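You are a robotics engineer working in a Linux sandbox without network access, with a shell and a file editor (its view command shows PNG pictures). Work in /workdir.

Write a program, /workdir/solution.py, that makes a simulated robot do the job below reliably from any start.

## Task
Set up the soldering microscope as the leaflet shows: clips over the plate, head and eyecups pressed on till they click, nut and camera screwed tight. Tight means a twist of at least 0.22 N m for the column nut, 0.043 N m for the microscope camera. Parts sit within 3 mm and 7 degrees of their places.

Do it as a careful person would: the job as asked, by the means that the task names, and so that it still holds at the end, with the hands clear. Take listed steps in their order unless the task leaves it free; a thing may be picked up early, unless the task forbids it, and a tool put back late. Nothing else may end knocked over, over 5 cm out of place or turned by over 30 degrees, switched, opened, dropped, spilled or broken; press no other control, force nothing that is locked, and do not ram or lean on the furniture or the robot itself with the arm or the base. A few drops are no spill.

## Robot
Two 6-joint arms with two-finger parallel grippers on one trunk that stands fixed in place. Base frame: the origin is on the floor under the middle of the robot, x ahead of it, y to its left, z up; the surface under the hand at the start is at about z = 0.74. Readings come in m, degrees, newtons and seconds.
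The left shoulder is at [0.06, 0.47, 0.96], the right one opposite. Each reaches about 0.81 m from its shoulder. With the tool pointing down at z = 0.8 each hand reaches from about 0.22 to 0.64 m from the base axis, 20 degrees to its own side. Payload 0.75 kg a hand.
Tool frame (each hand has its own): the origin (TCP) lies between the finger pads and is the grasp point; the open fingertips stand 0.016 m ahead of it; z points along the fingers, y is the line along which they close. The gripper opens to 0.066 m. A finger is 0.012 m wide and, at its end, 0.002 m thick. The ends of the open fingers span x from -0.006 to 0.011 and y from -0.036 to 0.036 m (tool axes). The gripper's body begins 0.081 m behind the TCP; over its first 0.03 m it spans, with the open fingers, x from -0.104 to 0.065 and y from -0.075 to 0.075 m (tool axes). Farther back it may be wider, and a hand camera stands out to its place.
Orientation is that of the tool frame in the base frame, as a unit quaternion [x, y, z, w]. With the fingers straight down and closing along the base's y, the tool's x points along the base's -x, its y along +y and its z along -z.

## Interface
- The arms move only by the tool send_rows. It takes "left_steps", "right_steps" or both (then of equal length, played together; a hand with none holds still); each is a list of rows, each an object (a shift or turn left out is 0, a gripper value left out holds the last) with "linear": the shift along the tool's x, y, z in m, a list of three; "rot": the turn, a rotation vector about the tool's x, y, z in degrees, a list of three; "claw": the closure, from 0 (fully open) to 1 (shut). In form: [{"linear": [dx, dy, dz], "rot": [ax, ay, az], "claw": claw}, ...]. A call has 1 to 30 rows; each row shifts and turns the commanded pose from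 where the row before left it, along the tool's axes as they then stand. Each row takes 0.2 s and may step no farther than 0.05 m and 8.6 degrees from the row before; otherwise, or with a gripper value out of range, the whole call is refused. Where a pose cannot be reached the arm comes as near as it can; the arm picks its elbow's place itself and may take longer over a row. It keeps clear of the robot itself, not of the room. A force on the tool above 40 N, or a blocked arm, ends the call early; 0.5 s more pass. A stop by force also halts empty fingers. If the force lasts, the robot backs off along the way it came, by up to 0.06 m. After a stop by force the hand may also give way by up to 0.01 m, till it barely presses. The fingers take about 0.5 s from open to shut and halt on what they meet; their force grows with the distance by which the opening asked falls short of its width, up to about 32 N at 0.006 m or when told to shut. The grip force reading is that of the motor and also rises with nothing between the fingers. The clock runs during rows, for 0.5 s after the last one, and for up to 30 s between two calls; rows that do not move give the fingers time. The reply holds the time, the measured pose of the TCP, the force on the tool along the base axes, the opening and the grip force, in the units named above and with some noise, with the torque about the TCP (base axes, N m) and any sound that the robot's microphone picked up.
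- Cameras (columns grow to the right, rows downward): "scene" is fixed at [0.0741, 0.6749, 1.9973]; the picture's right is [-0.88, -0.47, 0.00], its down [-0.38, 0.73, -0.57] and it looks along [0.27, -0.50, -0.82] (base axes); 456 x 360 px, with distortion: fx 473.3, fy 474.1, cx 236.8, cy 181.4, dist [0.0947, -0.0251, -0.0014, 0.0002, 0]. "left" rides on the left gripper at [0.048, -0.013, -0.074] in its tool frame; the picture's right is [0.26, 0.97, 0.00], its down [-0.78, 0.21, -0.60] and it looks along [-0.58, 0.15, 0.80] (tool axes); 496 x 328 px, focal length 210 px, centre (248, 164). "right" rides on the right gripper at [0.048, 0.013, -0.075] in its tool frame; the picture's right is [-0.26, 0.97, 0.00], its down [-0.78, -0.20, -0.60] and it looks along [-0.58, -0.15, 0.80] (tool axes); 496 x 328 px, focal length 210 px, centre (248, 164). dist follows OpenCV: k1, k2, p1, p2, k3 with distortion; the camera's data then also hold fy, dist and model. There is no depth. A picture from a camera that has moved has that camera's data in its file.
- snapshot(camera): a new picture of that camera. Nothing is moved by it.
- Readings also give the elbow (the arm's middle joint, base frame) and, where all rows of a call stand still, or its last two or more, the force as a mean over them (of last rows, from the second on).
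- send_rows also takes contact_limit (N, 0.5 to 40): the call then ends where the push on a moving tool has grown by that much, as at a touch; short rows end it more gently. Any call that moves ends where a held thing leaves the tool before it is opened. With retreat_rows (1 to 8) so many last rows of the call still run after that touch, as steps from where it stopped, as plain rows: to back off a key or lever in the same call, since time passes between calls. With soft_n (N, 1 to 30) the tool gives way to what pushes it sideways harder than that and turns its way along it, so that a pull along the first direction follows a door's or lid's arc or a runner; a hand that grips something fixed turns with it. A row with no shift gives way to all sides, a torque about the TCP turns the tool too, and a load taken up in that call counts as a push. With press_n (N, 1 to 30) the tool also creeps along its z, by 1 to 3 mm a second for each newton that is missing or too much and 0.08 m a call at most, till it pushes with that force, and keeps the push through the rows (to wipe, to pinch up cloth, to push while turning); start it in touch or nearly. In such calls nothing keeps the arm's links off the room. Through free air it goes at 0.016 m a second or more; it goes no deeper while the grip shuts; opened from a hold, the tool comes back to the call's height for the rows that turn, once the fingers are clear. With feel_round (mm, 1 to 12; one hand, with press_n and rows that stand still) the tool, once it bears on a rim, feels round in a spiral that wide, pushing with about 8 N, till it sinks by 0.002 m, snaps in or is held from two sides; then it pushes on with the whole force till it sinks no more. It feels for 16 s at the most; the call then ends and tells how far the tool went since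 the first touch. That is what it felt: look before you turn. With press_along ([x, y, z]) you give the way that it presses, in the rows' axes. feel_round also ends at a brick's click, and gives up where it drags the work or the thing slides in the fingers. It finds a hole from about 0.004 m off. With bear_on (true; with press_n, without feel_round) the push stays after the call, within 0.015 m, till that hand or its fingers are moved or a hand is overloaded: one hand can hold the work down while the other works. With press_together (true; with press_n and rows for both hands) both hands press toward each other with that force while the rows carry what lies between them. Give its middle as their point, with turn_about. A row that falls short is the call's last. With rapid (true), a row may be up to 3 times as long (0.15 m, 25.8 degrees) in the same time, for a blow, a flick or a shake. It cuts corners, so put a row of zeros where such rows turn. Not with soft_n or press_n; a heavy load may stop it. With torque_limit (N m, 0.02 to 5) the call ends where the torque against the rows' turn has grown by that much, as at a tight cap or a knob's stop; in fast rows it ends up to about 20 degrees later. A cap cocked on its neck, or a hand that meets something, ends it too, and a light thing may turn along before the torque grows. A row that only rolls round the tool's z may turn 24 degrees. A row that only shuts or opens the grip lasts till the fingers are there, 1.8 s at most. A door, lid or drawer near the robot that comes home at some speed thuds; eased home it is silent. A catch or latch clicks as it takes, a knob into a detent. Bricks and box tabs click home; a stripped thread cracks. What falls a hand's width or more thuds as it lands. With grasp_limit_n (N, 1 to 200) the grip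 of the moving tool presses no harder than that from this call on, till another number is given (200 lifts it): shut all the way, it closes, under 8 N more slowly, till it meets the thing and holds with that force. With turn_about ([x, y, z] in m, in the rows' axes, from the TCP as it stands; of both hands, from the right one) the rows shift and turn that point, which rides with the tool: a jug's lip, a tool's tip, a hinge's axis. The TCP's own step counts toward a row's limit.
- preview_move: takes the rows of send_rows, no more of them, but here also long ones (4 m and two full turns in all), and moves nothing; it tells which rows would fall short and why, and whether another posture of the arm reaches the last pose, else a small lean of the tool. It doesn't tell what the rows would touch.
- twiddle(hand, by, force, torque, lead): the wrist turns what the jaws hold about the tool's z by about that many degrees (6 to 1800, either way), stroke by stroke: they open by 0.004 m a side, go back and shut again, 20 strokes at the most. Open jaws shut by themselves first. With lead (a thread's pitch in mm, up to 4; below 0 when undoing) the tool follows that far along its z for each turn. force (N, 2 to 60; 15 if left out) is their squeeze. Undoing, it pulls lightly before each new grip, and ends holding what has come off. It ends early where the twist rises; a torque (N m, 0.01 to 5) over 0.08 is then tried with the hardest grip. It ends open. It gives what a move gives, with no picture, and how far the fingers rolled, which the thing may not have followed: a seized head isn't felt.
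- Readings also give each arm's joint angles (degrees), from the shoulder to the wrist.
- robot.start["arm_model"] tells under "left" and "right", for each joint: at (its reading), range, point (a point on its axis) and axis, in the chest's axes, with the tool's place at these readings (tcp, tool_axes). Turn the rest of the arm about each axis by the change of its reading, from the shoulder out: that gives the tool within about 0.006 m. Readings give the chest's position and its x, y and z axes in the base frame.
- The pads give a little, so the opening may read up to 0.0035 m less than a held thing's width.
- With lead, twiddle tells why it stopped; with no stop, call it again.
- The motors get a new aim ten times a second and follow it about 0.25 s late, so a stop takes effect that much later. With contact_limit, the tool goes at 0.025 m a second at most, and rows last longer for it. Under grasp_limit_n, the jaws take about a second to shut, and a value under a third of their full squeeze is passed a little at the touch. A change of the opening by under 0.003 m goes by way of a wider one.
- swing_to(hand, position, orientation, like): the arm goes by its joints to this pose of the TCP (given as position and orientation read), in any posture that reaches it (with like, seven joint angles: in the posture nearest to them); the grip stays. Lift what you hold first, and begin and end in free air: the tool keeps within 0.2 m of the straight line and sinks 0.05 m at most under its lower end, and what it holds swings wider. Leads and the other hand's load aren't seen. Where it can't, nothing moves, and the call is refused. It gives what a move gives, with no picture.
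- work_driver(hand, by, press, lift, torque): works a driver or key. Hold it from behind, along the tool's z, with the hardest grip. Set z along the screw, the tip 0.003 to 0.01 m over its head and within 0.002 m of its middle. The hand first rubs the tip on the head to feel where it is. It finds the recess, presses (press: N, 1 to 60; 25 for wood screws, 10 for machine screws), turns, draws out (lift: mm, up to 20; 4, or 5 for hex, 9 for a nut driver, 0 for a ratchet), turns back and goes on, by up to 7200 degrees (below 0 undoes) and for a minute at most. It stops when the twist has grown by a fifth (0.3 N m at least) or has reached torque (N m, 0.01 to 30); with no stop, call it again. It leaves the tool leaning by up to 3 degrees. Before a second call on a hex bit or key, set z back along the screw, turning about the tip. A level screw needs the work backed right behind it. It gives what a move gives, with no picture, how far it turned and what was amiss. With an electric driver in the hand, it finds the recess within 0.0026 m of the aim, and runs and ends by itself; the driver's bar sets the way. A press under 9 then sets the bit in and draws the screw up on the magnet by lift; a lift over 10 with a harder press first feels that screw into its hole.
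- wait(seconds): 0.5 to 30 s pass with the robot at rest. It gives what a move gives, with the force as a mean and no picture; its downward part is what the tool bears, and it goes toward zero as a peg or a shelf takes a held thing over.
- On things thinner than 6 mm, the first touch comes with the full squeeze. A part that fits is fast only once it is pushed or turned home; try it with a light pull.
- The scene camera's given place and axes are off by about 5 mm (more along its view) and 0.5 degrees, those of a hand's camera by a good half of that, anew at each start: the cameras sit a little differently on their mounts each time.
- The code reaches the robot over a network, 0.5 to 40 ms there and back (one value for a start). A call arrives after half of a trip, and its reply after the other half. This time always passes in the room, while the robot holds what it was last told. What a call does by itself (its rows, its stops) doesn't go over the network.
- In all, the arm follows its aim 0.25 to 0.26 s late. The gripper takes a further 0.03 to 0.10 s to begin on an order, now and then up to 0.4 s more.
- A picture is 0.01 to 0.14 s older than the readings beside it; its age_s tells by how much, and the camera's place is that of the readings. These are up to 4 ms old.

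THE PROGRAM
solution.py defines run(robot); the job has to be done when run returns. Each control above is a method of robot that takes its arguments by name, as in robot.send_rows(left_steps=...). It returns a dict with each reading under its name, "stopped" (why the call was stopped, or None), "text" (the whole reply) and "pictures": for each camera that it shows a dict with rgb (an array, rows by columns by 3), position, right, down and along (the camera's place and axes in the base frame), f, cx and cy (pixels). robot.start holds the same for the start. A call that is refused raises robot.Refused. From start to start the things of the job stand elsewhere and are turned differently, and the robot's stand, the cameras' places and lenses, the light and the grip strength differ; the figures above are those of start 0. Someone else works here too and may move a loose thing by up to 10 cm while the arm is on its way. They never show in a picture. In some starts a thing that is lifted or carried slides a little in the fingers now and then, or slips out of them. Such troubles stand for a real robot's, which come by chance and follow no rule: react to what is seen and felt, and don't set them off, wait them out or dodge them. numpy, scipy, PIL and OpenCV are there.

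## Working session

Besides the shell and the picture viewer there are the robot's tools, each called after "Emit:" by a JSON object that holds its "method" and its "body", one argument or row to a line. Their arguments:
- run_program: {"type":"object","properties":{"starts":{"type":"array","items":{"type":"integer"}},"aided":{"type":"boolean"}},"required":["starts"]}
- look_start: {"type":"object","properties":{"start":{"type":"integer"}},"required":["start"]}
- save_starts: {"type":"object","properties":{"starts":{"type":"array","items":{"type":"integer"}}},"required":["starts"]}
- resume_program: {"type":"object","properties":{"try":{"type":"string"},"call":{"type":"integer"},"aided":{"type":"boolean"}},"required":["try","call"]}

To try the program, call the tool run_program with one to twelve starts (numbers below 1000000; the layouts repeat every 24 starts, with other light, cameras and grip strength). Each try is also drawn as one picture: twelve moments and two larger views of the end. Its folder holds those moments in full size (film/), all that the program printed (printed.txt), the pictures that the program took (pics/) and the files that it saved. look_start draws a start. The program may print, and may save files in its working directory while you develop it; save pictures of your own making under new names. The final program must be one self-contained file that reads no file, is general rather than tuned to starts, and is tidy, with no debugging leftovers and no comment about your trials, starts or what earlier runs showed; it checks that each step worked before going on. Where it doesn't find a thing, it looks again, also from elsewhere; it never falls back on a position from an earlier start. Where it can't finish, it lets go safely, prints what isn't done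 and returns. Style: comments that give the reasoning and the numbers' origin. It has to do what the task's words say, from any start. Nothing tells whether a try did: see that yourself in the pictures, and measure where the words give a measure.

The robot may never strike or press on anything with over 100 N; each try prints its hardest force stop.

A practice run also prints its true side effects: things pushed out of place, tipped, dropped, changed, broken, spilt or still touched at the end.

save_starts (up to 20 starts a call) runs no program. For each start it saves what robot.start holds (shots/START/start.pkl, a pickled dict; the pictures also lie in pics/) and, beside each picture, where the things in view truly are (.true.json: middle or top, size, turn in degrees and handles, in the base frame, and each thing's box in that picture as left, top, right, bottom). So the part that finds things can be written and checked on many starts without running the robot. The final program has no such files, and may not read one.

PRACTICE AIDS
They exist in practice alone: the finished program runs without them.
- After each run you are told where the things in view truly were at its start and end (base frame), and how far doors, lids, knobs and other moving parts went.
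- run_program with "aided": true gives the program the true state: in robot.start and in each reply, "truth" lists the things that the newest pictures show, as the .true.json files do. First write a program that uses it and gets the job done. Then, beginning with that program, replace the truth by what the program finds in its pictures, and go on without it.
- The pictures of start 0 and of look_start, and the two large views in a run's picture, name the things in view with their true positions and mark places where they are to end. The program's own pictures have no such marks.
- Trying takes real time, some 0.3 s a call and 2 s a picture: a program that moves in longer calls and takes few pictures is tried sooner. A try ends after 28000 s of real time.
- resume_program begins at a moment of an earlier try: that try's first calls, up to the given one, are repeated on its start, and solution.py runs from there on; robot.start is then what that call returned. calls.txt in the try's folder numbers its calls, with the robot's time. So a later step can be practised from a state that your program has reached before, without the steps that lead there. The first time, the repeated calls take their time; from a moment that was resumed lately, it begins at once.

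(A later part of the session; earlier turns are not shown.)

```bash
cd /workdir; ls; wc -l src/*; cat src/k_skills.py
```

```text
__pycache__
an.py
ba0.py
ba1.py
ba2.py
ba_state0.pkl
ba_state1.pkl
ba_state2.pkl
ba_state3.pkl
build.sh
cams.pkl
chk_kin.py
crop.py
crops.py
dbg.py
dbg_common.py
dims.json
e.py
e1.py
e2.py
e3.py
e4.py
e5.py
e6.py
ed.py
geo.py
go.sh
lg.sh
lib.py
lib0.py
lib1.py
loadsv.py
off.py
old
pics
plot.py
rect.py
res.sh
rs.py
runs
shapes_t.py
shots
solution.py
src
start0
sv
t1.py
t10.py
t11.py
t12.py
t13.py
t14.py
t15.py
t16.py
t17.py
t18.py
t19.py
t2.py
t20.py
t21.py
t22.py
t23.py
t24.py
t25.py
t26.py
t27.py
t28.py
t29.py
t29b.py
t3.py
t30.py
t31.py
t32.py
t33.py
t34.py
t4.py
t5.py
t6.py
t7.py
t8.py
t9.py
tr.py
v
view.py
views.py
vo.py
x1.py
x2.py
x3.py
x4.py
x5.py
   110 src/a_geom.py
    87 src/b_kin.py
   166 src/c_mesh.py
    82 src/d_shapes.py
   119 src/da_kit.py
   278 src/e_vision.py
    69 src/f_scene.py
   381 src/g_arm.py
   169 src/h_survey.py
   276 src/i_find.py
   168 src/j_plan.py
   295 src/k_skills.py
   120 src/l_screw.py
   162 src/m_job.py
  2482 total


# ---------------------------------------------------------------- taking a part up

class Lost(Trouble):
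    """A part is not where it was believed to be."""


def observe(arm, loose, earlier=(), slid=1.0, reaches=(5, 3, 2)):
    """Takes a picture and fits the camera, the loose things and the held part to it; `slid` scales how far
    that part may have moved in the fingers. Returns the view and the share of edges found of each thing."""
    scene, view, part = arm.scene, arm.look(), arm.held
    # Work shifts the stand on the board and swings the focus arm on its column, each with all that it bears.
    bases = {scene.stand: information(scene.stand.T, (0.3, 0.3, 0.01), (0.01, 0.01, 0.15))}
    bases.update({thing: information(thing.T, 0.05, (0.03, 0.03, 0.3)) for thing in scene.parts if thing.shape is ARM and thing.mounted})
    view.info, loose = view.info / 2, {**bases, **loose}
    if part is not None:
        in_hand = Thing(part.shape, inv(arm.cal.mount) @ arm.hold)
        view.near.append(in_hand)
        # The pads fix it across them, and it turns most easily about the line between them.
        loose[in_hand] = information(inv(arm.cal.mount), (slid, 0.4, slid), (0.5 + 0.7 * slid, 2.5 * slid, 0.5 + 0.7 * slid),
                                     in_hand.T[:3, :3] @ arm.pinch)
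    marks = scene.marks + [thing for thing in scene.parts if thing.mounted]
    found = fit([*earlier, view], [thing for thing in scene.things if thing is not part], loose, marks, reaches)
    arm.local = view.T @ inv(arm.cal.tool(view.q) @ arm.cal.mount)
    if part is not None:
        arm.hold, found[part] = arm.cal.mount @ in_hand.T, found[in_hand]
        part.T = arm.tool() @ arm.hold
    return view, found


def lose(scene, part, how):
    scene.parts.remove(part)
    part.fasten(None)
    return Lost(f"the {part.name} {how}")


def sight(arm, part, shift_mm, turn_deg, reaches, earlier=()):
    """Fits a part that may be off by so much; returns the view and the share of the part's edges found."""
    view, found = observe(arm, {part: information(part.T, shift_mm, turn_deg, part.T[:3, :3] @ part.shape.middle)},
                          earlier, reaches=reaches)
    return view, found[part][0]


def locate(arm, part, earlier=()):
    """Refines a part's pose from near by, or finds that it has gone. A mounted one can only turn and rise."""
    if part.mounted:
        part.settle(part.offset()[1])
        view, share = sight(arm, part, 1, (1, 1, 12), (10, 6, 3, 2))
        if share < 0.3:
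            raise Trouble(f"the {part.name} does not show where it should")
        return view
    before, results = part.T.copy(), []
    for doubt in ((2, 5, (7, 4, 2, 2)), (6, 12, (16, 10, 5, 3, 2))):
        part.T = before.copy()
        view, share = sight(arm, part, *doubt, earlier)
        if share > 0.58:
            return view
        results.append((share - 0.05 * len(results), part.T, arm.local, view))
    share, T, local, view = max(results, key=lambda result: result[0])
    if share < 0.42:
        part.T = before
        raise lose(arm.scene, part, "is not where it was")
    part.T, arm.local = T, local
    return view


def is_seated(arm, part):
    """Whether a part that was let go sits in its place. One picture tells little of depth and tilt, so a
    free fit that strays still counts if the part fits the picture as well in its seat."""
    height = part.short if part.tight else 0
    freely = sight(arm, part, 2, 4, (7, 4, 2, 2))[1]
    seen, (aside, up, tilt, turned) = part.T.copy(), part.offset()
    part.settle(height)
    if not (freely > 0.45 and aside < 2.5 * MM and abs(up - height) < 2.5 * MM and tilt < 5):
        if sight(arm, part, 0.8, (1, 1, 3), (4, 2, 2))[1] < max(freely - 0.07, 0.4):
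            part.fasten(None)
            part.T = seen
            locate(arm, part)
            return False
        turned = part.offset()[3]
        part.settle(height)
    if part.shape is CLIP and abs(turned) > 4:          # nothing holds it to its direction
        part.fasten(None)
    return part.mounted


def widest_opening(arm, part, tools):
    """How far the fingers can be open at these poses without coming much nearer to the part's neighbours."""
    q, openings = arm.angles(np.array(tools)), np.minimum(part.width + np.array([60, 24, 16, 12, 9]) * MM, arm.WIDEST)
    if np.isnan(q).any():
        raise NoWay(f"the {arm.side} arm does not reach the {part.name}")
    gaps = np.array([arm.gaps(q, opening, skip=[part], tips=2 * MM).min() for opening in openings])
    return openings[np.argmax(gaps >= min(gaps.max() - 0.5 * MM, 8 * MM))]


def close_in(arm, part, aim, opening=None):
    """Brings the open fingers round a part, to the pose that `aim` gives for where it is seen."""
    def tool(back):
        tips = apply(aim(), hand_balls(part.width)[:, :3])
        low = (tips[:, 2] - arm.scene.ground(tips)).min()
        return moved(aim(), max(1 * MM - low, 0) * EZ) @ at(z=-back)

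    wide = opening or widest_opening(arm, part, [tool(45), tool(20)])
    if wide < arm.opening - 3 * MM:
        arm.grip(wide)
    arm.travel(tool(45))
    if wide > arm.opening + 3 * MM:
        arm.grip(wide)
    planned = part.T.copy()
    first = locate(arm, part)
    if np.linalg.norm(apply(part.T, part.skin) - apply(planned, part.skin), axis=1).max() > 9 * MM:
        raise Trouble(f"the {part.name} lies otherwise than it seemed to")
    arm.engaged = part
    arm.line(tool(20), 8 * MM)
    locate(arm, part, [first])
    narrower = opening or min(widest_opening(arm, part, [tool(10), tool(0)]), part.width + 24 * MM)
    if narrower < arm.opening - 3 * MM:
        arm.grip(narrower)
    arm.reach(tool(8), 5 * MM)
    miss = arm.reach(tool(0), 3 * MM)
    above = arm.tool()[2, 3] - tool(0)[2, 3]
    if miss > 2 * MM and 0 < above < 2 * MM:            # a fingertip drags on the ground: once more, a little higher
        arm.line(moved(arm.tool(), 3 * MM * EZ), 3 * MM, free=False)
        miss = arm.reach(moved(tool(0), (above + 0.7 * MM) * EZ), 3 * MM)
    if miss > 3.5 * MM:
        raise Trouble(f"the fingers do not get round the {part.name}")


def close_on(arm, part):
    arm.grip(0)
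    if not -5 * MM < arm.opening - part.width < 2.5 * MM:
        raise Trouble(f"the fingers missed the {part.name}")


def withdraw(arm):
    """Opens the fingers and backs them away from a part."""
    part, here = arm.engaged, arm.tool()
    opening = min(widest_opening(arm, part, [here, here @ at(z=-15)]), part.width + 16 * MM)
    arm.held = None
    if arm.opening < opening - 2 * MM:
        arm.grip(opening)
    arm.slack.forget(1)
    arm.engaged = None
    arm.line(here @ at(z=-12), 4 * MM, free=False)
    arm.line(here @ at(z=-40), 12 * MM)


def take(arm, part, grasp):
    """Grasps a part and lifts it clear."""
    close_in(arm, part, lambda: part.T @ grasp.T)
    # Closing centres the part between the pads and squares it to them; along them it stays as it was.
    seen = difference(inv(arm.tool()) @ part.T @ pose(None, grasp.pinch), inv(grasp.T) @ pose(None, grasp.pinch))
    hold = twist(inv(grasp.T) @ pose(None, grasp.pinch), seen * [1, 0, 1, 0, 1, 0]) @ pose(None, -grasp.pinch)
    close_on(arm, part)
    arm.held, arm.hold, arm.pinch, arm.source, arm.retried = part, hold, grasp.pinch, part.T, 0
    arm.slack.forget(1)
    lift_clear(arm)
    check_hold(arm, {}, 1.5)


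def lift_clear(arm):
    """Draws the held part out of its seat, or up from the bench and from what holds it there."""
    part = arm.held
    aside, up, tilt, _ = part.offset()
    if aside < 8 * MM and tilt < 20 and -5 * MM < up < part.entry + 10 * MM:
        arm.line(moved(arm.tool(), (part.entry + 20 * MM - up) * part.seat[:3, 2]), 5 * MM, free=False)
    elif apply(part.T, part.skin)[:, 2].min() < TABLE_Z + 35 * MM:
        arm.hoist(30 * MM)


def check_hold(arm, loose, slid):
    """Makes sure that the part is still in the fingers, and measures how."""
    part, hold = arm.held, arm.hold
    poses_before = {thing: thing.T for thing in loose}
    if arm.opening > part.width - 7 * MM:
        for scale, reaches in ((slid, (6, 3, 2)), (5, (20, 12, 6, 3, 2))):
            arm.hold = hold
            for thing, T in poses_before.items():
                thing.T = T
            if observe(arm, loose, slid=scale, reaches=reaches)[1][part][0] > 0.45:
                return
        arm.hold = hold
        return
    arm.held = arm.engaged = None
    raise lose(arm.scene, part, "slipped out of the fingers")


# ---------------------------------------------------------------- putting it in its place

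class Placing:
    """A held part on its way into a seat or onto a rest. Heights are measured from there along the way in."""

    def __init__(self, arm, site, final):
        self.arm, self.part, self.site, self.final = arm, arm.held, site, final
        self.parent = self.part.parent if final else arm.scene.stand
        self.entry, self.short = site.run - 22 * MM, self.part.short * final
        costs = site.rate(arm, site.T @ site.variants @ inv(arm.hold), margin=0)
        if costs.min() == np.inf:
            raise NoWay(f"as it is held, the {self.part.name} cannot be put there")
        self.on_parent = inv(self.parent.T) @ site.T @ site.variants[costs.argmin()]
        self.way_on_parent = self.parent.T[:3, :3].T @ site.way

    @property
    def goal(self):
        return self.parent.T @ self.on_parent

    @property
    def way(self):
        return self.parent.T[:3, :3] @ self.way_on_parent

    @property
    def height(self):
        return (self.part.T[:3, 3] - self.goal[:3, 3]) @ self.way

    def tool(self, height, aside=(0, 0), spin=0):
        return moved(self.goal @ shift(*aside) @ turn(EZ, spin), height * self.way) @ inv(self.arm.hold)

    def look(self, slid):
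        """Higher up, the play of the seats below adds up; the part that takes this one is fitted within that play."""
        parent, loose = self.parent, {}
        if parent.shape not in (STAND, ARM):
            parent.settle()
            loose = {parent: information(parent.T, (0.7, 0.7, 0.4), (0.4, 0.4, 1), parent.T[:3, :3] @ parent.shape.middle)}
        check_hold(self.arm, loose, slid)

    def approach(self):
        self.arm.travel(self.tool(self.entry + 22 * MM))
        self.look(1.5)
        self.arm.line(self.tool(self.entry + 9 * MM), 5 * MM)
        self.look(0.5)

    def touch(self):
        self.arm.line(self.tool(self.entry + 3.5 * MM), 2.5 * MM)
        self.arm.line(self.tool(self.entry - 5.5 * MM), 2 * MM, free=False)

    def enter(self):
        """Lowers the part past the seat's mouth. On the rim it is stirred; if that fails, it is lifted and aimed anew."""
        arm, inside = self.arm, max(self.entry - 2.8 * MM, self.short + 1.0 * MM)
        for attempt in range(5):
            self.touch()
            if self.height > inside:
                self.stir(3 + attempt / 2, (2 + attempt / 2) * MM)
            if self.height < inside:
                return
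            arm.line(self.tool(self.entry + 9 * MM), 4 * MM, free=False)
            self.look(1)
        raise Trouble(f"the {self.part.name} does not go in")

    def lower(self):
        """Slides the part down until it stops; a key finds its slot by a twist to and fro."""
        arm = self.arm
        if self.height > self.short + 14 * MM:
            arm.line(self.tool(self.short + 9 * MM), 8 * MM, free=False)
        arm.line(self.tool(self.short - 3 * MM), 3 * MM, free=False)
        for attempt in range(4):
            self.look(0.7)
            if self.height < self.short + np.clip(self.entry / 5, 2 * MM, 4 * MM):
                return
            self.stir(3 + attempt, (1 + attempt) * MM, 0 if self.part.round else 3 + attempt)
            arm.line(self.tool(max(self.height - 9 * MM, self.short - 3 * MM)), 3 * MM, free=False)
        raise Trouble(f"the {self.part.name} sticks")

    def stir(self, newtons, radius, spin=0.0, turns=2):
        """Presses while the hand circles about the aim and twists to and fro; the soft arm lets the seat guide the part."""
        u = np.arange(1, 7 * turns + 2) / (7 * turns + 1)
        swell, angle = np.minimum(1, 2.5 * np.sin(np.pi * u)), 2 * np.pi * turns * u
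        path = self.arm.angles(np.array([self.tool(self.height, k * radius * np.array([np.cos(a), np.sin(a)]), k * spin * np.sin(1.5 * a))
                                         for k, a in zip(swell, angle)]))
        if np.isnan(path).any():
            raise NoWay(f"the {self.arm.side} arm does not reach that far")
        self.arm.play(path, push=self.arm.torque(path, -newtons * self.way, np.zeros(3)), free=False)

    def click(self):
        """Sets the part on its catch, squares it there and presses harder and harder until the catch is heard."""
        arm, before = self.arm, self.arm.snaps
        for attempt in range(3):
            self.touch()
            self.look(0.7)
            for _ in range(3):
                on_rim = self.height > self.entry - 1.3 * MM
                if arm.snaps > before or not on_rim and abs(self.part.offset()[3]) < 2:
                    break
                self.stir(2, 2 * MM * on_rim, turns=1 + on_rim)
                self.look(2)
            for newtons in (2, 5, 9, 13, 16, 19, 21, 23, 24):
                if arm.snaps == before:
                    self.stir(newtons, 0, turns=1)
            self.stir(1, 0, turns=1)
            self.look(1.5)
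            if arm.snaps > before or self.height < 0.8 * MM:
                return
            arm.line(self.tool(self.entry + 9 * MM), 4 * MM, free=False)
            self.look(1.5)
        raise Trouble(f"the {self.part.name} does not click")
```

```bash
cd /workdir; cat src/m_job.py src/l_screw.py
```

```text
# ---------------------------------------------------------------- the job

class Job:
    def __init__(self, robot):
        self.robot, self.rng = robot, np.random.default_rng(0)
        self.scene = scene = Scene(np.round(robot.start["chest position"], 2))
        scene.arms = [Arm(robot, side, scene) for side in ("left", "right")]
        self.kit = kit(scene.stand)

    def survey(self):
        find_parts(self.kit, first_survey(self.robot, self.scene, self.rng), self.scene, self.rng, 4)

    def seek(self, part):
        """Looks for a part round the place where it was last seen, then over the whole bench."""
        scene, spots = self.scene, bench_spots(self.scene)
        near = spots[np.linalg.norm((spots - part.middle)[:, :2], axis=1) < 0.14]
        for arm in scene.arms:
            if arm.opening < arm.WIDEST - 3 * MM:
                arm.grip(arm.WIDEST)
        for places, count, rounds in ((near, 5, 2), (spots, 16, 4)):
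            if len(places):
                views = tour(scene, plan_survey(scene.arms, scene, places, [], count, (0.2, 0.32), self.rng))
                if find_parts([part], views, scene, self.rng, rounds):
                    return
        raise Trouble(f"the {part.name} is nowhere to be seen")

    def put(self, arm, site, final):
        """Takes the held part to its seat or to a rest, lets go and checks where it stays."""
        part, placing = arm.held, Placing(arm, site, final)
        placing.approach()
        if final and part.short and not part.tight:
            placing.click()
        else:
            if placing.entry > 3 * MM or final:
                placing.enter()
            placing.lower()
        withdraw(arm)
        if not final:
            locate(arm, part)
        elif is_seated(arm, part):
            part.done = not part.tight
        else:
            raise Trouble(f"the {part.name} is not in its place")

    def set_down(self, arm):
        """Frees a hand: its part goes back to where it lay, or to the nearest rest that this hold allows."""
        part = arm.held
        sites = [Site(self.scene, part, arm.source, run=36 * MM)] + rests(self.scene, part, self.rng)
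        costs = [site.rate(arm, site.T @ site.variants @ inv(arm.hold), 0).min() + 10 * np.linalg.norm(site.T[:3, 3] - part.middle)
                 for site in sites]
        self.put(arm, sites[np.argmin(costs + self.rng.random(len(sites)))], False)

    def step(self, part, shunned):
        """Does the next thing that a part needs, whatever state it is in."""
        scene = self.scene
        for arm in scene.arms:
            if arm.held is not None:
                # After a mishap the same hold gets one more try; then the part is set down and looked at afresh.
                held, arm.retried = arm.held, arm.retried + 1
                if held is part and arm.retried == 1 and arm.bound_for_seat:
                    return self.put(arm, seat_of(scene, part), True)
                self.set_down(arm)
                return lose(scene, held, "is in doubt")
        if part.mounted:
            return screw_home(scene, part)
        if part not in scene.parts:
            self.seek(part)
        self.choose_among_twins(part)
        move = next_move(scene, part, self.rng, shunned)
        shunned.append((move.arm, move.grasp))
        move.part.T, move.arm.bound_for_seat = move.part.T @ move.taken, move.final
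        take(scene.use(move.arm), move.part, move.grasp)
        self.put(move.arm, move.target, move.final)
        shunned.clear()

    def choose_among_twins(self, part):
        """Of two equal parts, the one that is much easier to bring to this seat takes it."""
        scene = self.scene
        for twin in scene.parts:
            if twin.shape is part.shape and twin is not part and not twin.mounted:
                own, other = (Move(lying_at(scene, one), Site(scene, one, part.seat, part.seat[:3, 2], part.entry + 22 * MM), scene.arms).cost
                              + Move(lying_at(scene, two), Site(scene, two, twin.seat, twin.seat[:3, 2], part.entry + 22 * MM), scene.arms).cost
                              for one, two in ((part, twin), (twin, part)))
                if other < own - 1:
                    part.T, twin.T = twin.T, part.T

    def recover(self):
        """Brings both hands into free air, and finds out whether they still hold what they did."""
        scene = self.scene
        for arm in sorted(scene.arms, key=lambda arm: arm.opening < 35 * MM):
            if arm.held is not None:
                arm.call(self.robot.wait, seconds=1)
                try:
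                    check_hold(arm, {}, 2)
                    lift_clear(arm)
                except Lost:
                    arm.grip(arm.WIDEST / 2)
            elif arm.engaged is not None:
                withdraw(arm)

    def look_again(self, part):
        """After repeated mishaps nothing is taken for granted: the stand may have slid, and a loose part is sought anew."""
        scene, stand = self.scene, self.scene.stand
        if any(arm.held is not None for arm in scene.arms):
            return
        views = tour(scene, plan_survey(scene.arms, scene, apply(stand.T, grid((-.09, .09), (-.07, .07), [.02])), [], 4,
                                        (0.26, 0.33), self.rng))
        for view in views:
            view.arm.expect(view)
        marks, results, before = scene.marks + [other for other in scene.parts if other.mounted], [], stand.T
        for reaches in ((5, 3, 2), (28, 16, 8, 4, 2)):
            stand.T = before
            found = fit(views, scene.things, {stand: information(before, (15, 15, 0.01), (0.01, 0.01, 8))}, marks, reaches)
            results.append((found[stand][0], stand.T))
        stand.T = max(results, key=lambda result: result[0])[1]
        if part in scene.parts and not part.mounted:
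            lose(scene, part, "")

    def complete(self, part):
        """Each mishap is followed by a fresh start from what is seen, up to twenty steps for a part."""
        shunned, trouble, mishaps = [], None, 0
        for _ in range(20):
            try:
                if trouble:
                    self.recover()
                    if mishaps % 3 == 0:
                        self.look_again(part)
                trouble = None
                self.step(part, shunned)
            except Trouble as mishap:
                trouble, mishaps = mishap, mishaps + 1
                print(f"Trying again: {trouble}.")
            if part.done:
                return
        raise trouble or Trouble(f"the {part.name} cannot be brought to its place")

    def leave(self):
        """Lets go of everything where it can stay, and takes the hands clear."""
        for _ in range(4):
            try:
                self.recover()
                for arm in self.scene.arms:
                    if arm.held is not None:
                        self.set_down(arm)
                return self.scene.use(None)
            except Trouble as trouble:
                print(f"While leaving: {trouble}.")


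def run(robot):
    job = Job(robot)
    try:
        job.survey()
        for part in job.kit:
            job.complete(part)
    except Trouble as trouble:
        print(f"Giving up: {trouble}.")
    job.leave()
    left = [part.name for part in job.kit if not part.done]
    print("Not done: " + ", ".join(left) + "." if left else "The microscope is set up.")


# ---------------------------------------------------------------- screwing

SPIN_LEVER = 9 * MM             # the adapter spins in its port at a twist of about this times the push on it


class Screwing:
    """An arm's longest clockwise sweep about a part's axis. The arms seldom reach the top of the
    microscope with an upright hand, so the hand leans and goes round on a cone."""

    def __init__(self, arm, part):
        self.arm, self.part, self.merit = arm, part, 0
        self.angle, self.running, self.proofs = None, [], 0     # where the hand is, the twists of running down, signs of tightness
        self.opening = min(2 * np.linalg.norm(part.skin[:, :2], axis=1).max() + 12 * MM, arm.WIDEST)
        angles, outward = np.arange(360, -360, -5), pose(None, 4 * MM * unit(part.T[:3, 3] - arm.chain.shoulder))
        for grasp in part.grasps:
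            if abs(grasp.lean) > 50 or grasp.rank:
                continue
            tools = self.frame @ turns(EZ, angles[:72]) @ grasp.T
            q = arm.angles(np.array([outward @ tools, tools @ at(z=-45), shift(z=-part.offset()[1]) @ tools]))
            good = arm.room(q).min(0) > 6
            good[good] = arm.gaps(q[2, good], self.opening, skip=[part, part.parent]) > 4 * MM
            good, q = np.tile(good, 2), np.tile(q[2], (2, 1))
            first = 0
            for k in range(1, len(angles)):
                if not (good[k - 1] and good[k]) or np.abs(q[k] - q[k - 1]).max() > 20 * DEG:
                    first = k
                # A square is turned by whole quarters, with 10 degrees to spare.
                length = min(angles[first] - angles[k], 200)
                length = length * (length >= 40) if part.round else max(length - 10, 0) // 90 * 90
                if length / (1 + abs(grasp.lean) / 25) > self.merit:
                    self.merit, self.grasp = length / (1 + abs(grasp.lean) / 25), grasp
                    self.first, self.last = angles[k] + length + 10 * (not part.round), angles[k] + 5 * (not part.round)

    @property
    def frame(self):
        return pose(self.part.seat[:3, :3], self.part.T[:3, 3])

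    @property
    def start(self):
        """Where the fingers take hold; on a square that is at two flats."""
        return self.first - (0 if self.part.round else (self.first - self.part.offset()[3]) % 90)

    def tool(self, angle):
        return self.frame @ turn(EZ, angle) @ self.grasp.T

    def sweep(self, end, push=None):
        """Goes round to an angle, with open fingers, or with shut ones and a push downward."""
        arm, angles = self.arm, np.linspace(self.angle, end, int(abs(end - self.angle) / 8) + 2)[1:]
        path = arm.angles(np.array([shift(z=0 if push is None else -MM) @ self.tool(angle) for angle in angles]))
        if np.isnan(path).any():
            raise NoWay(f"the {arm.side} arm does not reach round the {self.part.name}")
        arm.play(path, -(push or 0) * arm.chain.jacobian(path)[:, 2], free=push is None)
        self.angle = end

    def drive(self, degrees, push):
        """Turns the gripped part clockwise, no farther than the sweep goes. Returns the twist on it in N m."""
        arm, part, end = self.arm, self.part, max(self.angle - degrees, self.last)
        if arm.opening < part.width - 6 * MM:
            raise Trouble(f"the fingers lost the {part.name}")
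        part.T = part.T @ turn(EZ, end - self.angle)
        self.sweep(end, push)
        lever = arm.tool()[:3, 3] - part.T[:3, 3]
        return arm.reply[arm.side + "_moment"][2] + np.cross(lever, arm.reply[arm.side + "_wrist_force"])[2]

    def wrench(self):
        """A stroke on the nut. Once down, its twist grows by 0.02 N m a degree, and at about twice the twist asked for
        the loose stand turns along; so the steps get short near the end, and shorter when the twist has begun to rise.
        The joints' friction, read while running down, is taken off."""
        part, rise = self.part, 0
        self.arm.grip(0, newtons=20)
        while self.angle > self.last and self.proofs < 3:
            far = part.offset()[1] > 2 * MM and not self.proofs
            twist_read = self.drive(4 if rise > 0.1 else 30 if far else 10, 0)
            rise = twist_read - np.median(self.running + [0.08] * 3)
            self.running += [twist_read] * int(rise < 0.1)
            self.proofs += int(rise > 1.25 * part.tight) + 2 * int(rise > 1.8 * part.tight)

    def clutch(self):
        """A stroke on the camera. Once it is home, the adapter spins along under it. A push, built up over the first
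        strokes, makes that take three times the twist asked for; it shows as a rise over the twist of running down."""
        part, twists = self.part, []
        push = min(4 + len(self.running), 3 * part.tight / SPIN_LEVER)
        self.arm.grip(0, newtons=1.5 * push)
        while self.angle > self.last:
            twists.append(self.drive(32, push))
        self.running.append(np.mean(twists))
        refused = len(self.running) > 10 and self.running[-1] > min(self.running) + 1.5 * part.tight
        self.proofs = self.proofs + 2 if refused else 0

    def work(self):
        """Turns the part, stroke by stroke, until it is down and has proved tight."""
        arm, part = self.arm, self.part
        close_in(arm, part, lambda: self.tool(self.start), self.opening)
        self.angle = self.start
        # The nut has seven turns to go and the camera three; a few more are granted.
        for count in range(int((11 if part.round else 7) * 360 / (self.first - self.last))):
            self.wrench() if part.round else self.clutch()
            arm.grip(self.opening)
            if part.round or count % 2 == 0 or self.proofs:
                locate(arm, part)
            if self.proofs >= 3:
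                break
            self.sweep(self.start)
            if np.linalg.norm(arm.tool()[:3, 3] - self.tool(self.start)[:3, 3]) > 2 * MM:
                arm.line(self.tool(self.start), 3 * MM)
        withdraw(arm)
        if self.proofs < 3 or part.offset()[1] > 2.5 * MM:
            raise Trouble(f"the {part.name} does not come tight")


def screw_home(scene, part):
    screwing = max((Screwing(arm, part) for arm in scene.arms), key=lambda one: one.merit)
    if not screwing.merit:
        raise NoWay(f"no hand can turn the {part.name}")
    scene.use(screwing.arm)
    screwing.work()
    part.settle()
    part.done = True
```

```bash
cd /workdir; cat src/g_arm.py
```

```text
# ---------------------------------------------------------------- knowing where a hand truly is

class Calibration:
    """What lies between the motors' readings and the true poses of tool and camera: the place of
    the arm's foot, an offset in each joint and the camera's seat on the gripper."""

    def __init__(self, chain, mount):
        self.chain, self.given = chain, mount
        self.samples = []
        # The stated errors of joints (some degrees) and mount (some mm); the foot's allowance
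        # also takes up the scene camera's error in placing the board.
        self.prior = np.zeros((18, 18))
        self.prior[:6, :6] = information(np.eye(4), 12, 0.8)
        self.prior[6:12, 6:12] = np.eye(6) / (2 * DEG) ** 2
        self.prior[12:, 12:] = information(mount, (3, 3, 6), 0.3)
        self.spread = np.linalg.inv(self.prior)
        self.set(np.zeros(18))

    def set(self, values):
        foot = pose(None, self.chain.shoulder)
        self.values, self.offsets = values, values[6:12]
        self.base, self.mount = twist(foot, values[:6]) @ inv(foot), twist(self.given, values[12:])

    def tool(self, q):
        return self.base @ self.chain.forward(q + self.offsets)

    def slopes(self, q):
        """How the camera's pose changes with each of the 18 values."""
        T = self.tool(q)
        eye, J = (T @ self.mount)[:3, 3], np.zeros((6, 18))
        J[:, :6] = np.eye(6)
        J[:3, 3:6] = np.cross(eye - self.chain.shoulder, np.eye(3))
        J[:, 6:12] = np.kron(np.eye(2), self.base[:3, :3]) @ self.chain.jacobian(q + self.offsets, apply(inv(self.base), eye))
        J[:, 12:] = np.kron(np.eye(2), T[:3, :3])
        return J

    def doubt(self, q):
        """Covariance of the camera's pose as the readings give it."""
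        J = self.slopes(q)
        return J @ self.spread @ J.T + UNMODELLED

    def learn(self, views):
        """Takes in views whose cameras were fitted to the scene. Those that disagree with the rest count little."""
        self.samples = [v for v in self.samples if v not in views] + list(views)
        for _ in range(4):
            held, pull = self.prior.copy(), -self.prior @ self.values
            for view in self.samples:
                J, miss = self.slopes(view.q), difference(view.T, self.tool(view.q) @ self.mount)
                weight = np.linalg.inv(view.covariance + UNMODELLED)
                if len(self.samples) > 3:
                    weight /= 1 + miss @ weight @ miss / 20
                held, pull = held + J.T @ weight @ J, pull + J.T @ weight @ miss
            self.spread = np.linalg.inv(held)
            self.set(self.values + self.spread @ pull)


UNMODELLED = np.diag([0.4 * MM] * 3 + [0.1 * DEG] * 3) ** 2      # the scatter that the 18 values leave


# ---------------------------------------------------------------- moving a soft arm

STIFFNESS = np.array([43, 265, 227, 10, 37, 10.0])      # N m per radian of each joint's servo


class Slack:
    """A joint comes to rest short of its command: by its sag under the arm's weight and a load, and by friction
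    against the way it last went. A Kalman filter for each joint follows sag, friction and a rest,
    beginning with the values that slow sweeps of the joints give."""

    SCATTER = np.array([0.1, 0.13, 0.18, 0.14, 0.19, 0.18]) * DEG       # what no model foretells of one move

    def __init__(self):
        self.state = np.array([[0, 0.157, 0.157, 0, 0, 0], [0.17, 0.78, 0.3, 0.2, 0.2, 0.18], [0] * 6]).T * DEG
        self.spread = np.array([np.diag([0.01, 0.04 + 0.1 * half / DEG, 0.05]) ** 2 * DEG ** 2 for half in self.state[:, 1]])

    def terms(self, weight, load, way):
        loaded = np.where(np.arange(6) == 1, 0.55 + 0.07 * np.abs(weight + load), 1)       # the shoulder rubs more under load
        return np.stack([weight, -way * loaded, np.ones_like(way)], -1)

    def lag(self, weight, load, way):
        return (self.terms(weight, load, way) * self.state).sum(-1) + load / STIFFNESS

    def forget(self, amount):
        """In another posture, or with another load, the rest is another."""
        self.spread += np.diag([0, 0.015, 0.06]) ** 2 * DEG ** 2 * amount

    def reset(self):
        self.state[:, 2] = self.spread[:, 2] = self.spread[:, :, 2] = 0
        self.spread[:, 2, 2] = (0.06 * DEG) ** 2

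    def learn(self, weight, load, way, lag):
        h = self.terms(weight, load, way)
        surprise = np.clip(lag - self.lag(weight, load, way), -0.7 * DEG, 0.7 * DEG) * np.abs(way)
        # A surprise far beyond the scatter means that the command has shifted, as it may with a fixed thing in the fingers.
        self.spread[:, 2, 2] += np.maximum(surprise ** 2 - (2 * self.SCATTER) ** 2, 0) / 2
        pull = np.einsum("jab,jb->ja", self.spread, h)
        gain = pull / ((pull * h).sum(1) + self.SCATTER ** 2)[:, None] * np.abs(way)[:, None]
        self.state += gain * surprise[:, None]
        self.spread -= gain[:, :, None] * pull[:, None, :]


class Arm:
    WIDEST = 66 * MM

    def __init__(self, robot, side, scene):
        self.robot, self.side, self.scene = robot, side, scene
        self.chain = Chain(robot.start["arm_model"][side], scene.trunk.T[:3, 3])
        self.held = self.hold = self.pinch = None       # a part, its pose in the tool's axes and its point between the pads
        self.source, self.retried = None, 0     # where that part lay, and how often placing it went wrong
        self.bound_for_seat = False             # or for a rest
        self.engaged = None                     # the part that the fingers are round
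        self.snaps = 0                          # how many catches were heard to take
        self.strength = 7.8                     # N m that the shoulder lifts surely; friction stalls it from 8 on
        self.read(robot.start)
        self.cal = Calibration(self.chain, inv(self.chain.forward(self.q)) @ View(robot.start["pictures"][side]).T)
        self.slack = Slack()
        self.command = self.resting()           # the joint angles last asked for
        self.local = np.eye(4)                  # what the latest picture adds to the calibration
        outward = np.sign(self.chain.shoulder[1])
        self.parking = np.array([25 * outward, -25, 100, 0, 90, 0]) * DEG

    # -------- readings

    def read(self, reply):
        self.reply = reply
        self.snaps += any(sound in reply.get("heard", "") for sound in ("snap", "click"))
        T = pose(Rotation.from_quat(reply[self.side + "_orientation"]).as_matrix(), reply[self.side + "_position"])
        coarse = np.array(reply[self.side + "_joint angles"])[Chain.MOVING] * DEG * self.chain.signs
        # The pose is read more finely than the joints, and agrees with them except near a singular posture.
        fine = self.chain.solve(T, coarse)
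        self.q = fine if fine is not None and np.abs(fine - coarse).max() < 1.5 * DEG else coarse
        self.opening = reply[self.side + "_gripper_width"]
        if self.held is not None:
            self.held.T = self.tool() @ self.hold

    def tool(self, q=None):
        return self.local @ self.cal.tool(self.q if q is None else q)

    def angles(self, T):
        """Joint readings at which the tool is truly at these poses, the wrist bent the usual way."""
        return self.chain.solve_all(inv(self.local @ self.cal.base) @ T)[..., 0, :] - self.cal.offsets

    def room(self, q):
        """Degrees left to a joint's stop or to a straight wrist, at which its rolls would race."""
        return np.minimum(self.chain.room(q), np.nan_to_num(np.degrees(q[..., 4]) - 8, nan=-99))

    def look(self):
        view = View(self.robot.snapshot(camera=self.side)["pictures"][self.side])
        view.arm, view.q = self, self.q.copy()
        view.near = [Thing(finger_shape(self.opening), inv(self.cal.mount), "fingers")]
        self.expect(view)
        return view

    def expect(self, view):
        """Puts a view's camera where the readings have it."""
        view.T = self.cal.tool(view.q) @ self.cal.mount
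        view.prior, view.info = view.T.copy(), np.linalg.inv(self.cal.doubt(view.q))

    # -------- commands

    def call(self, method, **arguments):
        try:
            reply = method(**arguments)
        except self.robot.Refused as refusal:
            raise NoWay(f"the {self.side} arm refused a move: {refusal}")
        self.read(reply)
        if reply["stopped"]:
            self.command = self.q               # a stop sets the command to the measured pose
            self.slack.reset()
            raise Trouble(f"the {self.side} arm was stopped: {reply['stopped']}")
        if any("out of reach" in key for key in reply):
            self.slack.reset()
            self.command = self.resting()
            raise Trouble(f"the {self.side} arm fell short")

    def torque(self, q, force, point):
        """What a force at a point of the held part puts on each joint."""
        point = (self.chain.forward(q) @ self.hold @ np.r_[point, 1])[..., :3]
        return force @ self.chain.jacobian(q, point)[..., :3, :]

    def weights(self, q):
        """The joints' torques from the arm's own weight and from that of the held part."""
        load = 0 * q if self.held is None else self.torque(q, -9.81 * self.held.mass * EZ, self.held.shape.middle)
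        return self.chain.weight(q), load

    def spare(self, q, part):
        """N m that the shoulder has left for rising with a part in the hand. Its sag shows the arm to weigh 0.73 of the typical."""
        reach = np.linalg.norm((self.chain.forward(q)[..., :3, 3] - self.chain.shoulder)[..., :2], axis=-1)
        return self.strength - 0.73 * self.chain.weight(q)[..., 1] - (0 if part is None else 9.81 * part.mass * reach)

    def resting(self):
        """The command under which the arm stays as it is and presses on nothing."""
        return self.q - self.slack.lag(*self.weights(self.q), np.zeros(6))

    def anchor(self):
        """Rows are steps from the last command; this makes that command known. For free air only."""
        self.slack.reset()
        command = self.resting()
        T = self.chain.forward(command)
        self.call(self.robot.swing_to, hand=self.side, position=T[:3, 3].tolist(),
                  orientation=Rotation.from_matrix(T[:3, :3]).as_quat().tolist(), like=list(self.reply[self.side + "_joint angles"]))
        self.command = command

    def rows_to(self, commands):
        """The rows that take the command through these joint angles."""
        last, rows = self.command, []
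        for command in commands:
            whole = difference(self.chain.forward(command), self.chain.forward(last))
            pieces = int(max(np.linalg.norm(whole[:3]) / 0.046, np.linalg.norm(whole[3:]) / (8.2 * DEG))) + 1
            along = self.chain.forward(np.linspace(last, command, pieces + 1))
            steps = [inv(a) @ b for a, b in zip(along, along[1:])]
            rows += [{"linear": D[:3, 3].tolist(), "rot": (rotvec(D[:3, :3]) / DEG).tolist()} for D in steps]
            last = command
        self.command = last
        return rows

    def send(self, rows, **limits):
        for first in range(0, len(rows), 30):
            self.call(self.robot.send_rows, **{self.side + "_steps": rows[first:first + 30]}, **limits)

    def play(self, path, push=np.zeros((1, 6)), free=True):
        """Leads the joints along a path of readings, one a row. `push` is a torque (N m, per row and
        joint) that they are to exert on top. A joint with less far to go than its scatter is left in
        the middle of its friction, where it stays put."""
        path = np.atleast_2d(path)
        ways, way, reached = [], np.clip(push[-1] / 0.2, -1, 1), self.q
        for q in path:
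            going = np.abs(q - reached) > 0.6 * Slack.SCATTER
            way, reached = np.where(going, np.sign(q - reached), way), np.where(going, q, reached)
            ways.append(way)
        weight, load = self.weights(path)
        self.send(self.rows_to(path - self.slack.lag(weight, load - push, np.array(ways))))
        if free:
            self.slack.learn(*self.weights(self.q), way, self.q - self.command)

    def straight(self, T, step):
        """The joints' path for a straight move of the tool, `step` m a row."""
        here = self.tool()
        whole = difference(T, here)
        count = int(max(np.linalg.norm(whole[:3]), 0.2 * np.linalg.norm(whole[3:])) / step) + 1
        path = self.angles(np.array([twist(here, whole * k / count) for k in range(1, count + 1)]))
        if self.chain.room(path).min() < min(self.chain.room(self.q) - 0.5, 1) \
                or np.abs(np.diff(np.vstack([self.q, path]), axis=0)).max() > 40 * DEG:
            raise NoWay(f"the {self.side} arm does not reach that far")
        return path

    def line(self, T, step=15 * MM, free=True):
        self.play(self.straight(T, step), free=free)

    def hoist(self, rise):
        """Lifts the held part straight up. Where that is too much for the shoulder, elbow and wrist do it, tilting the part a little."""
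        if self.spare(self.q, self.held) > 0:
            return self.line(moved(self.tool(), rise * EZ), 8 * MM)
        path = [self.q]
        while len(path) <= 6 and self.room(path[-1]) > 2:
            J = self.chain.jacobian(path[-1]) * np.outer([1, 1, 1, 0.04, 0.04, 0.04], np.arange(6) != 1)
            path.append(path[-1] + np.linalg.lstsq(J, np.r_[rise / 6 * EZ, 0, 0, 0], rcond=1e-6)[0])
        self.play(path)

    def reach(self, T, step):
        """A straight move that is corrected once if need be. Returns the distance that is left."""
        for _ in range(2):
            self.line(T, step)
            miss = np.linalg.norm(self.tool()[:3, 3] - T[:3, 3])
            if miss < 1.6 * MM:
                break
        return miss

    def grip(self, opening, newtons=200):
        """Sets the fingers; the joints are eased first, or the jolt would set them sliding."""
        claw = float(np.clip(1 - opening / self.WIDEST, 0, 1))
        self.send(self.rows_to([self.resting()]) + [{"claw": claw}], grasp_limit_n=newtons)

    # -------- keeping clear

    def gaps(self, q, opening, cargo=None, skip=(), tips=0.0):
        """For postures (n, 6): how near the hand, the forearm and points that ride with the tool come to anything.
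        The fingertips, whose place is known best, may be granted more, most of all at the ground, which they may touch."""
        T, joints, _ = self.chain.frames(q + self.cal.offsets)
        balls = hand_balls(round(opening, 3))
        if cargo is not None:
            balls = np.vstack([balls, np.c_[cargo, np.zeros(len(cargo))]])
        links = np.concatenate([np.linspace(joints[:, 2], joints[:, 4], 8, axis=1),
                                np.linspace(joints[:, 1], joints[:, 2], 6, axis=1)[:, 3:5]], 1)
        points = np.concatenate([carry(T, balls[:, :3]), links], 1)
        granted = np.r_[tips * (balls[:, 2] > 0), np.zeros(links.shape[1])]
        radii = np.r_[balls[:, 3], [32 * MM] * links.shape[1]] - granted
        return self.scene.clearance(apply(self.local @ self.cal.base, points), radii, skip, 2 * granted)

    def route(self, goal, margin=16 * MM):
        """A path of readings to the goal: the shortest way over raised postures that keeps clear.
        The margin covers the lag at full speed; a narrow way is gone slowly and does with less."""
        cargo = None if self.held is None else apply(self.hold, self.held.skin)

        def gaps(q):
            return self.gaps(q, self.opening, cargo, [self.held])

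        def extent(a, b):
            return np.abs(b - a) @ [0.5, 0.45, 0.35, 0.12, 0.2, 0.08]       # how far the hand's parts go, at most

        nodes = [self.q, goal]
        for q in (self.q, goal):
            T = self.tool(q)
            inward = unit((self.chain.shoulder - T[:3, 3]) * [1, 1, 0])
            nodes += [self.angles(moved(T, up * EZ + back * inward))
                      for up, back in ((.04, 0), (.1, 0), (.2, 0), (.05, .05), (.12, .1), (.25, .15))]
            nodes += [np.r_[q[0], self.parking[1:3], q[3:]], np.r_[q[0], self.parking[1:]]]
        if self.spare(self.q, self.held) < 0.2:             # folding the hand inward relieves the shoulder
            waist, shoulder, elbow, roll, pitch, spin = self.q
            for raised, folded in grid([6, 14, 30], [25, 50, 75, 100]) * DEG:
                wrist = [roll * 0.5 ** (folded / (25 * DEG)), min(pitch + folded, 120 * DEG), spin]
                nodes += [np.r_[waist, shoulder - back, max(elbow - raised, 23 * DEG) + back, wrist] for back in (0, 25 * DEG)]
        nodes = np.array(nodes[:2] + [q for q in nodes[2:] if self.room(q) > 3])
        own = gaps(nodes)
        length = np.array([[extent(a, b) + 0.03 for b in nodes] for a in nodes])
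        legs = {}
        while True:
            total, before = dijkstra(length, indices=0, return_predecessors=True)
            if not np.isfinite(total[1]) and margin > 7 * MM:
                return self.route(goal, 0.63 * margin)
            if not np.isfinite(total[1]):
                raise NoWay(f"the {self.side} arm finds no free way")
            stops = [1]
            while stops[0] != 0:
                stops.insert(0, before[stops[0]])
            for a, b in zip(stops, stops[1:]):
                if (a, b) not in legs:
                    u = np.linspace(0, 1, int(length[a, b] / 0.015) + 2)
                    q = nodes[a] + u[:, None] * (nodes[b] - nodes[a])
                    need = np.full(len(u), margin)
                    for end, far in ((a, u), (b, 1 - u)):
                        if end < 2:             # next to a tight start or goal less has to do
                            need = np.minimum(need, own[end] - 2 * MM + 6 * margin * far * length[a, b])
                    legs[a, b] = q, gaps(q)
                    stalls = q[-1, 1] < q[0, 1] and self.spare(q, self.held).min() < 0
                    if stalls or (legs[a, b][1] < need).any():
                        length[a, b] = np.inf
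                        break
            else:
                return np.vstack([self.paced(*legs[leg]) for leg in zip(stops, stops[1:])])

    def paced(self, q, gaps):
        """Rows along a leg: full speed in the open, slower near things, at both ends and for a laden shoulder that rises."""
        T = self.chain.forward(q)
        steps = np.array([difference(b, a) for a, b in zip(T, T[1:])])
        cost = np.maximum(np.linalg.norm(steps[:, :3], axis=1) / 0.04, np.linalg.norm(steps[:, 3:], axis=1) / (7.5 * DEG))
        cost = np.maximum(cost, np.abs(np.diff(q, axis=0)).max(1) / (12 * DEG))
        cost = np.maximum(cost, -np.diff(q[:, 1]) / DEG / (1 + 2.2 * np.maximum(self.spare(q[1:], self.held), 0)))
        cost = np.r_[0, np.cumsum(cost * np.clip(28 * MM / np.maximum(gaps[1:], MM), 1, 2.5) + 1e-9)]
        count = int(cost[-1]) + 2
        sizes = np.minimum(1, 0.5 + np.minimum(np.arange(count), np.arange(count)[::-1]))
        marks = np.cumsum(sizes) / sizes.sum() * cost[-1]
        return np.stack([np.interp(marks, cost, column) for column in q.T], 1)

    def travel(self, goal, anchored=True):
        """Goes through free air to a posture, or to the posture for a pose."""
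        self.local = np.eye(4)
        goal = self.angles(goal) if goal.ndim == 2 else goal
        if self.room(goal) < 0:
            raise NoWay(f"the {self.side} arm does not reach that far")
        path = self.route(goal)
        if anchored:
            self.anchor()
        self.slack.forget(1)
        try:
            self.play(path, free=False)
        except Trouble:
            self.strength -= 0.2 * (self.spare(self.q, self.held) < 1)          # it may have stalled
            raise
        if np.abs(self.q - goal).max() > 4 * DEG:
            raise Trouble(f"the {self.side} arm fell short")

    @property
    def parked(self):
        return np.abs(self.q - self.parking).max() < 4 * DEG

    def park(self):
        if not self.parked:
            self.travel(self.parking)
```

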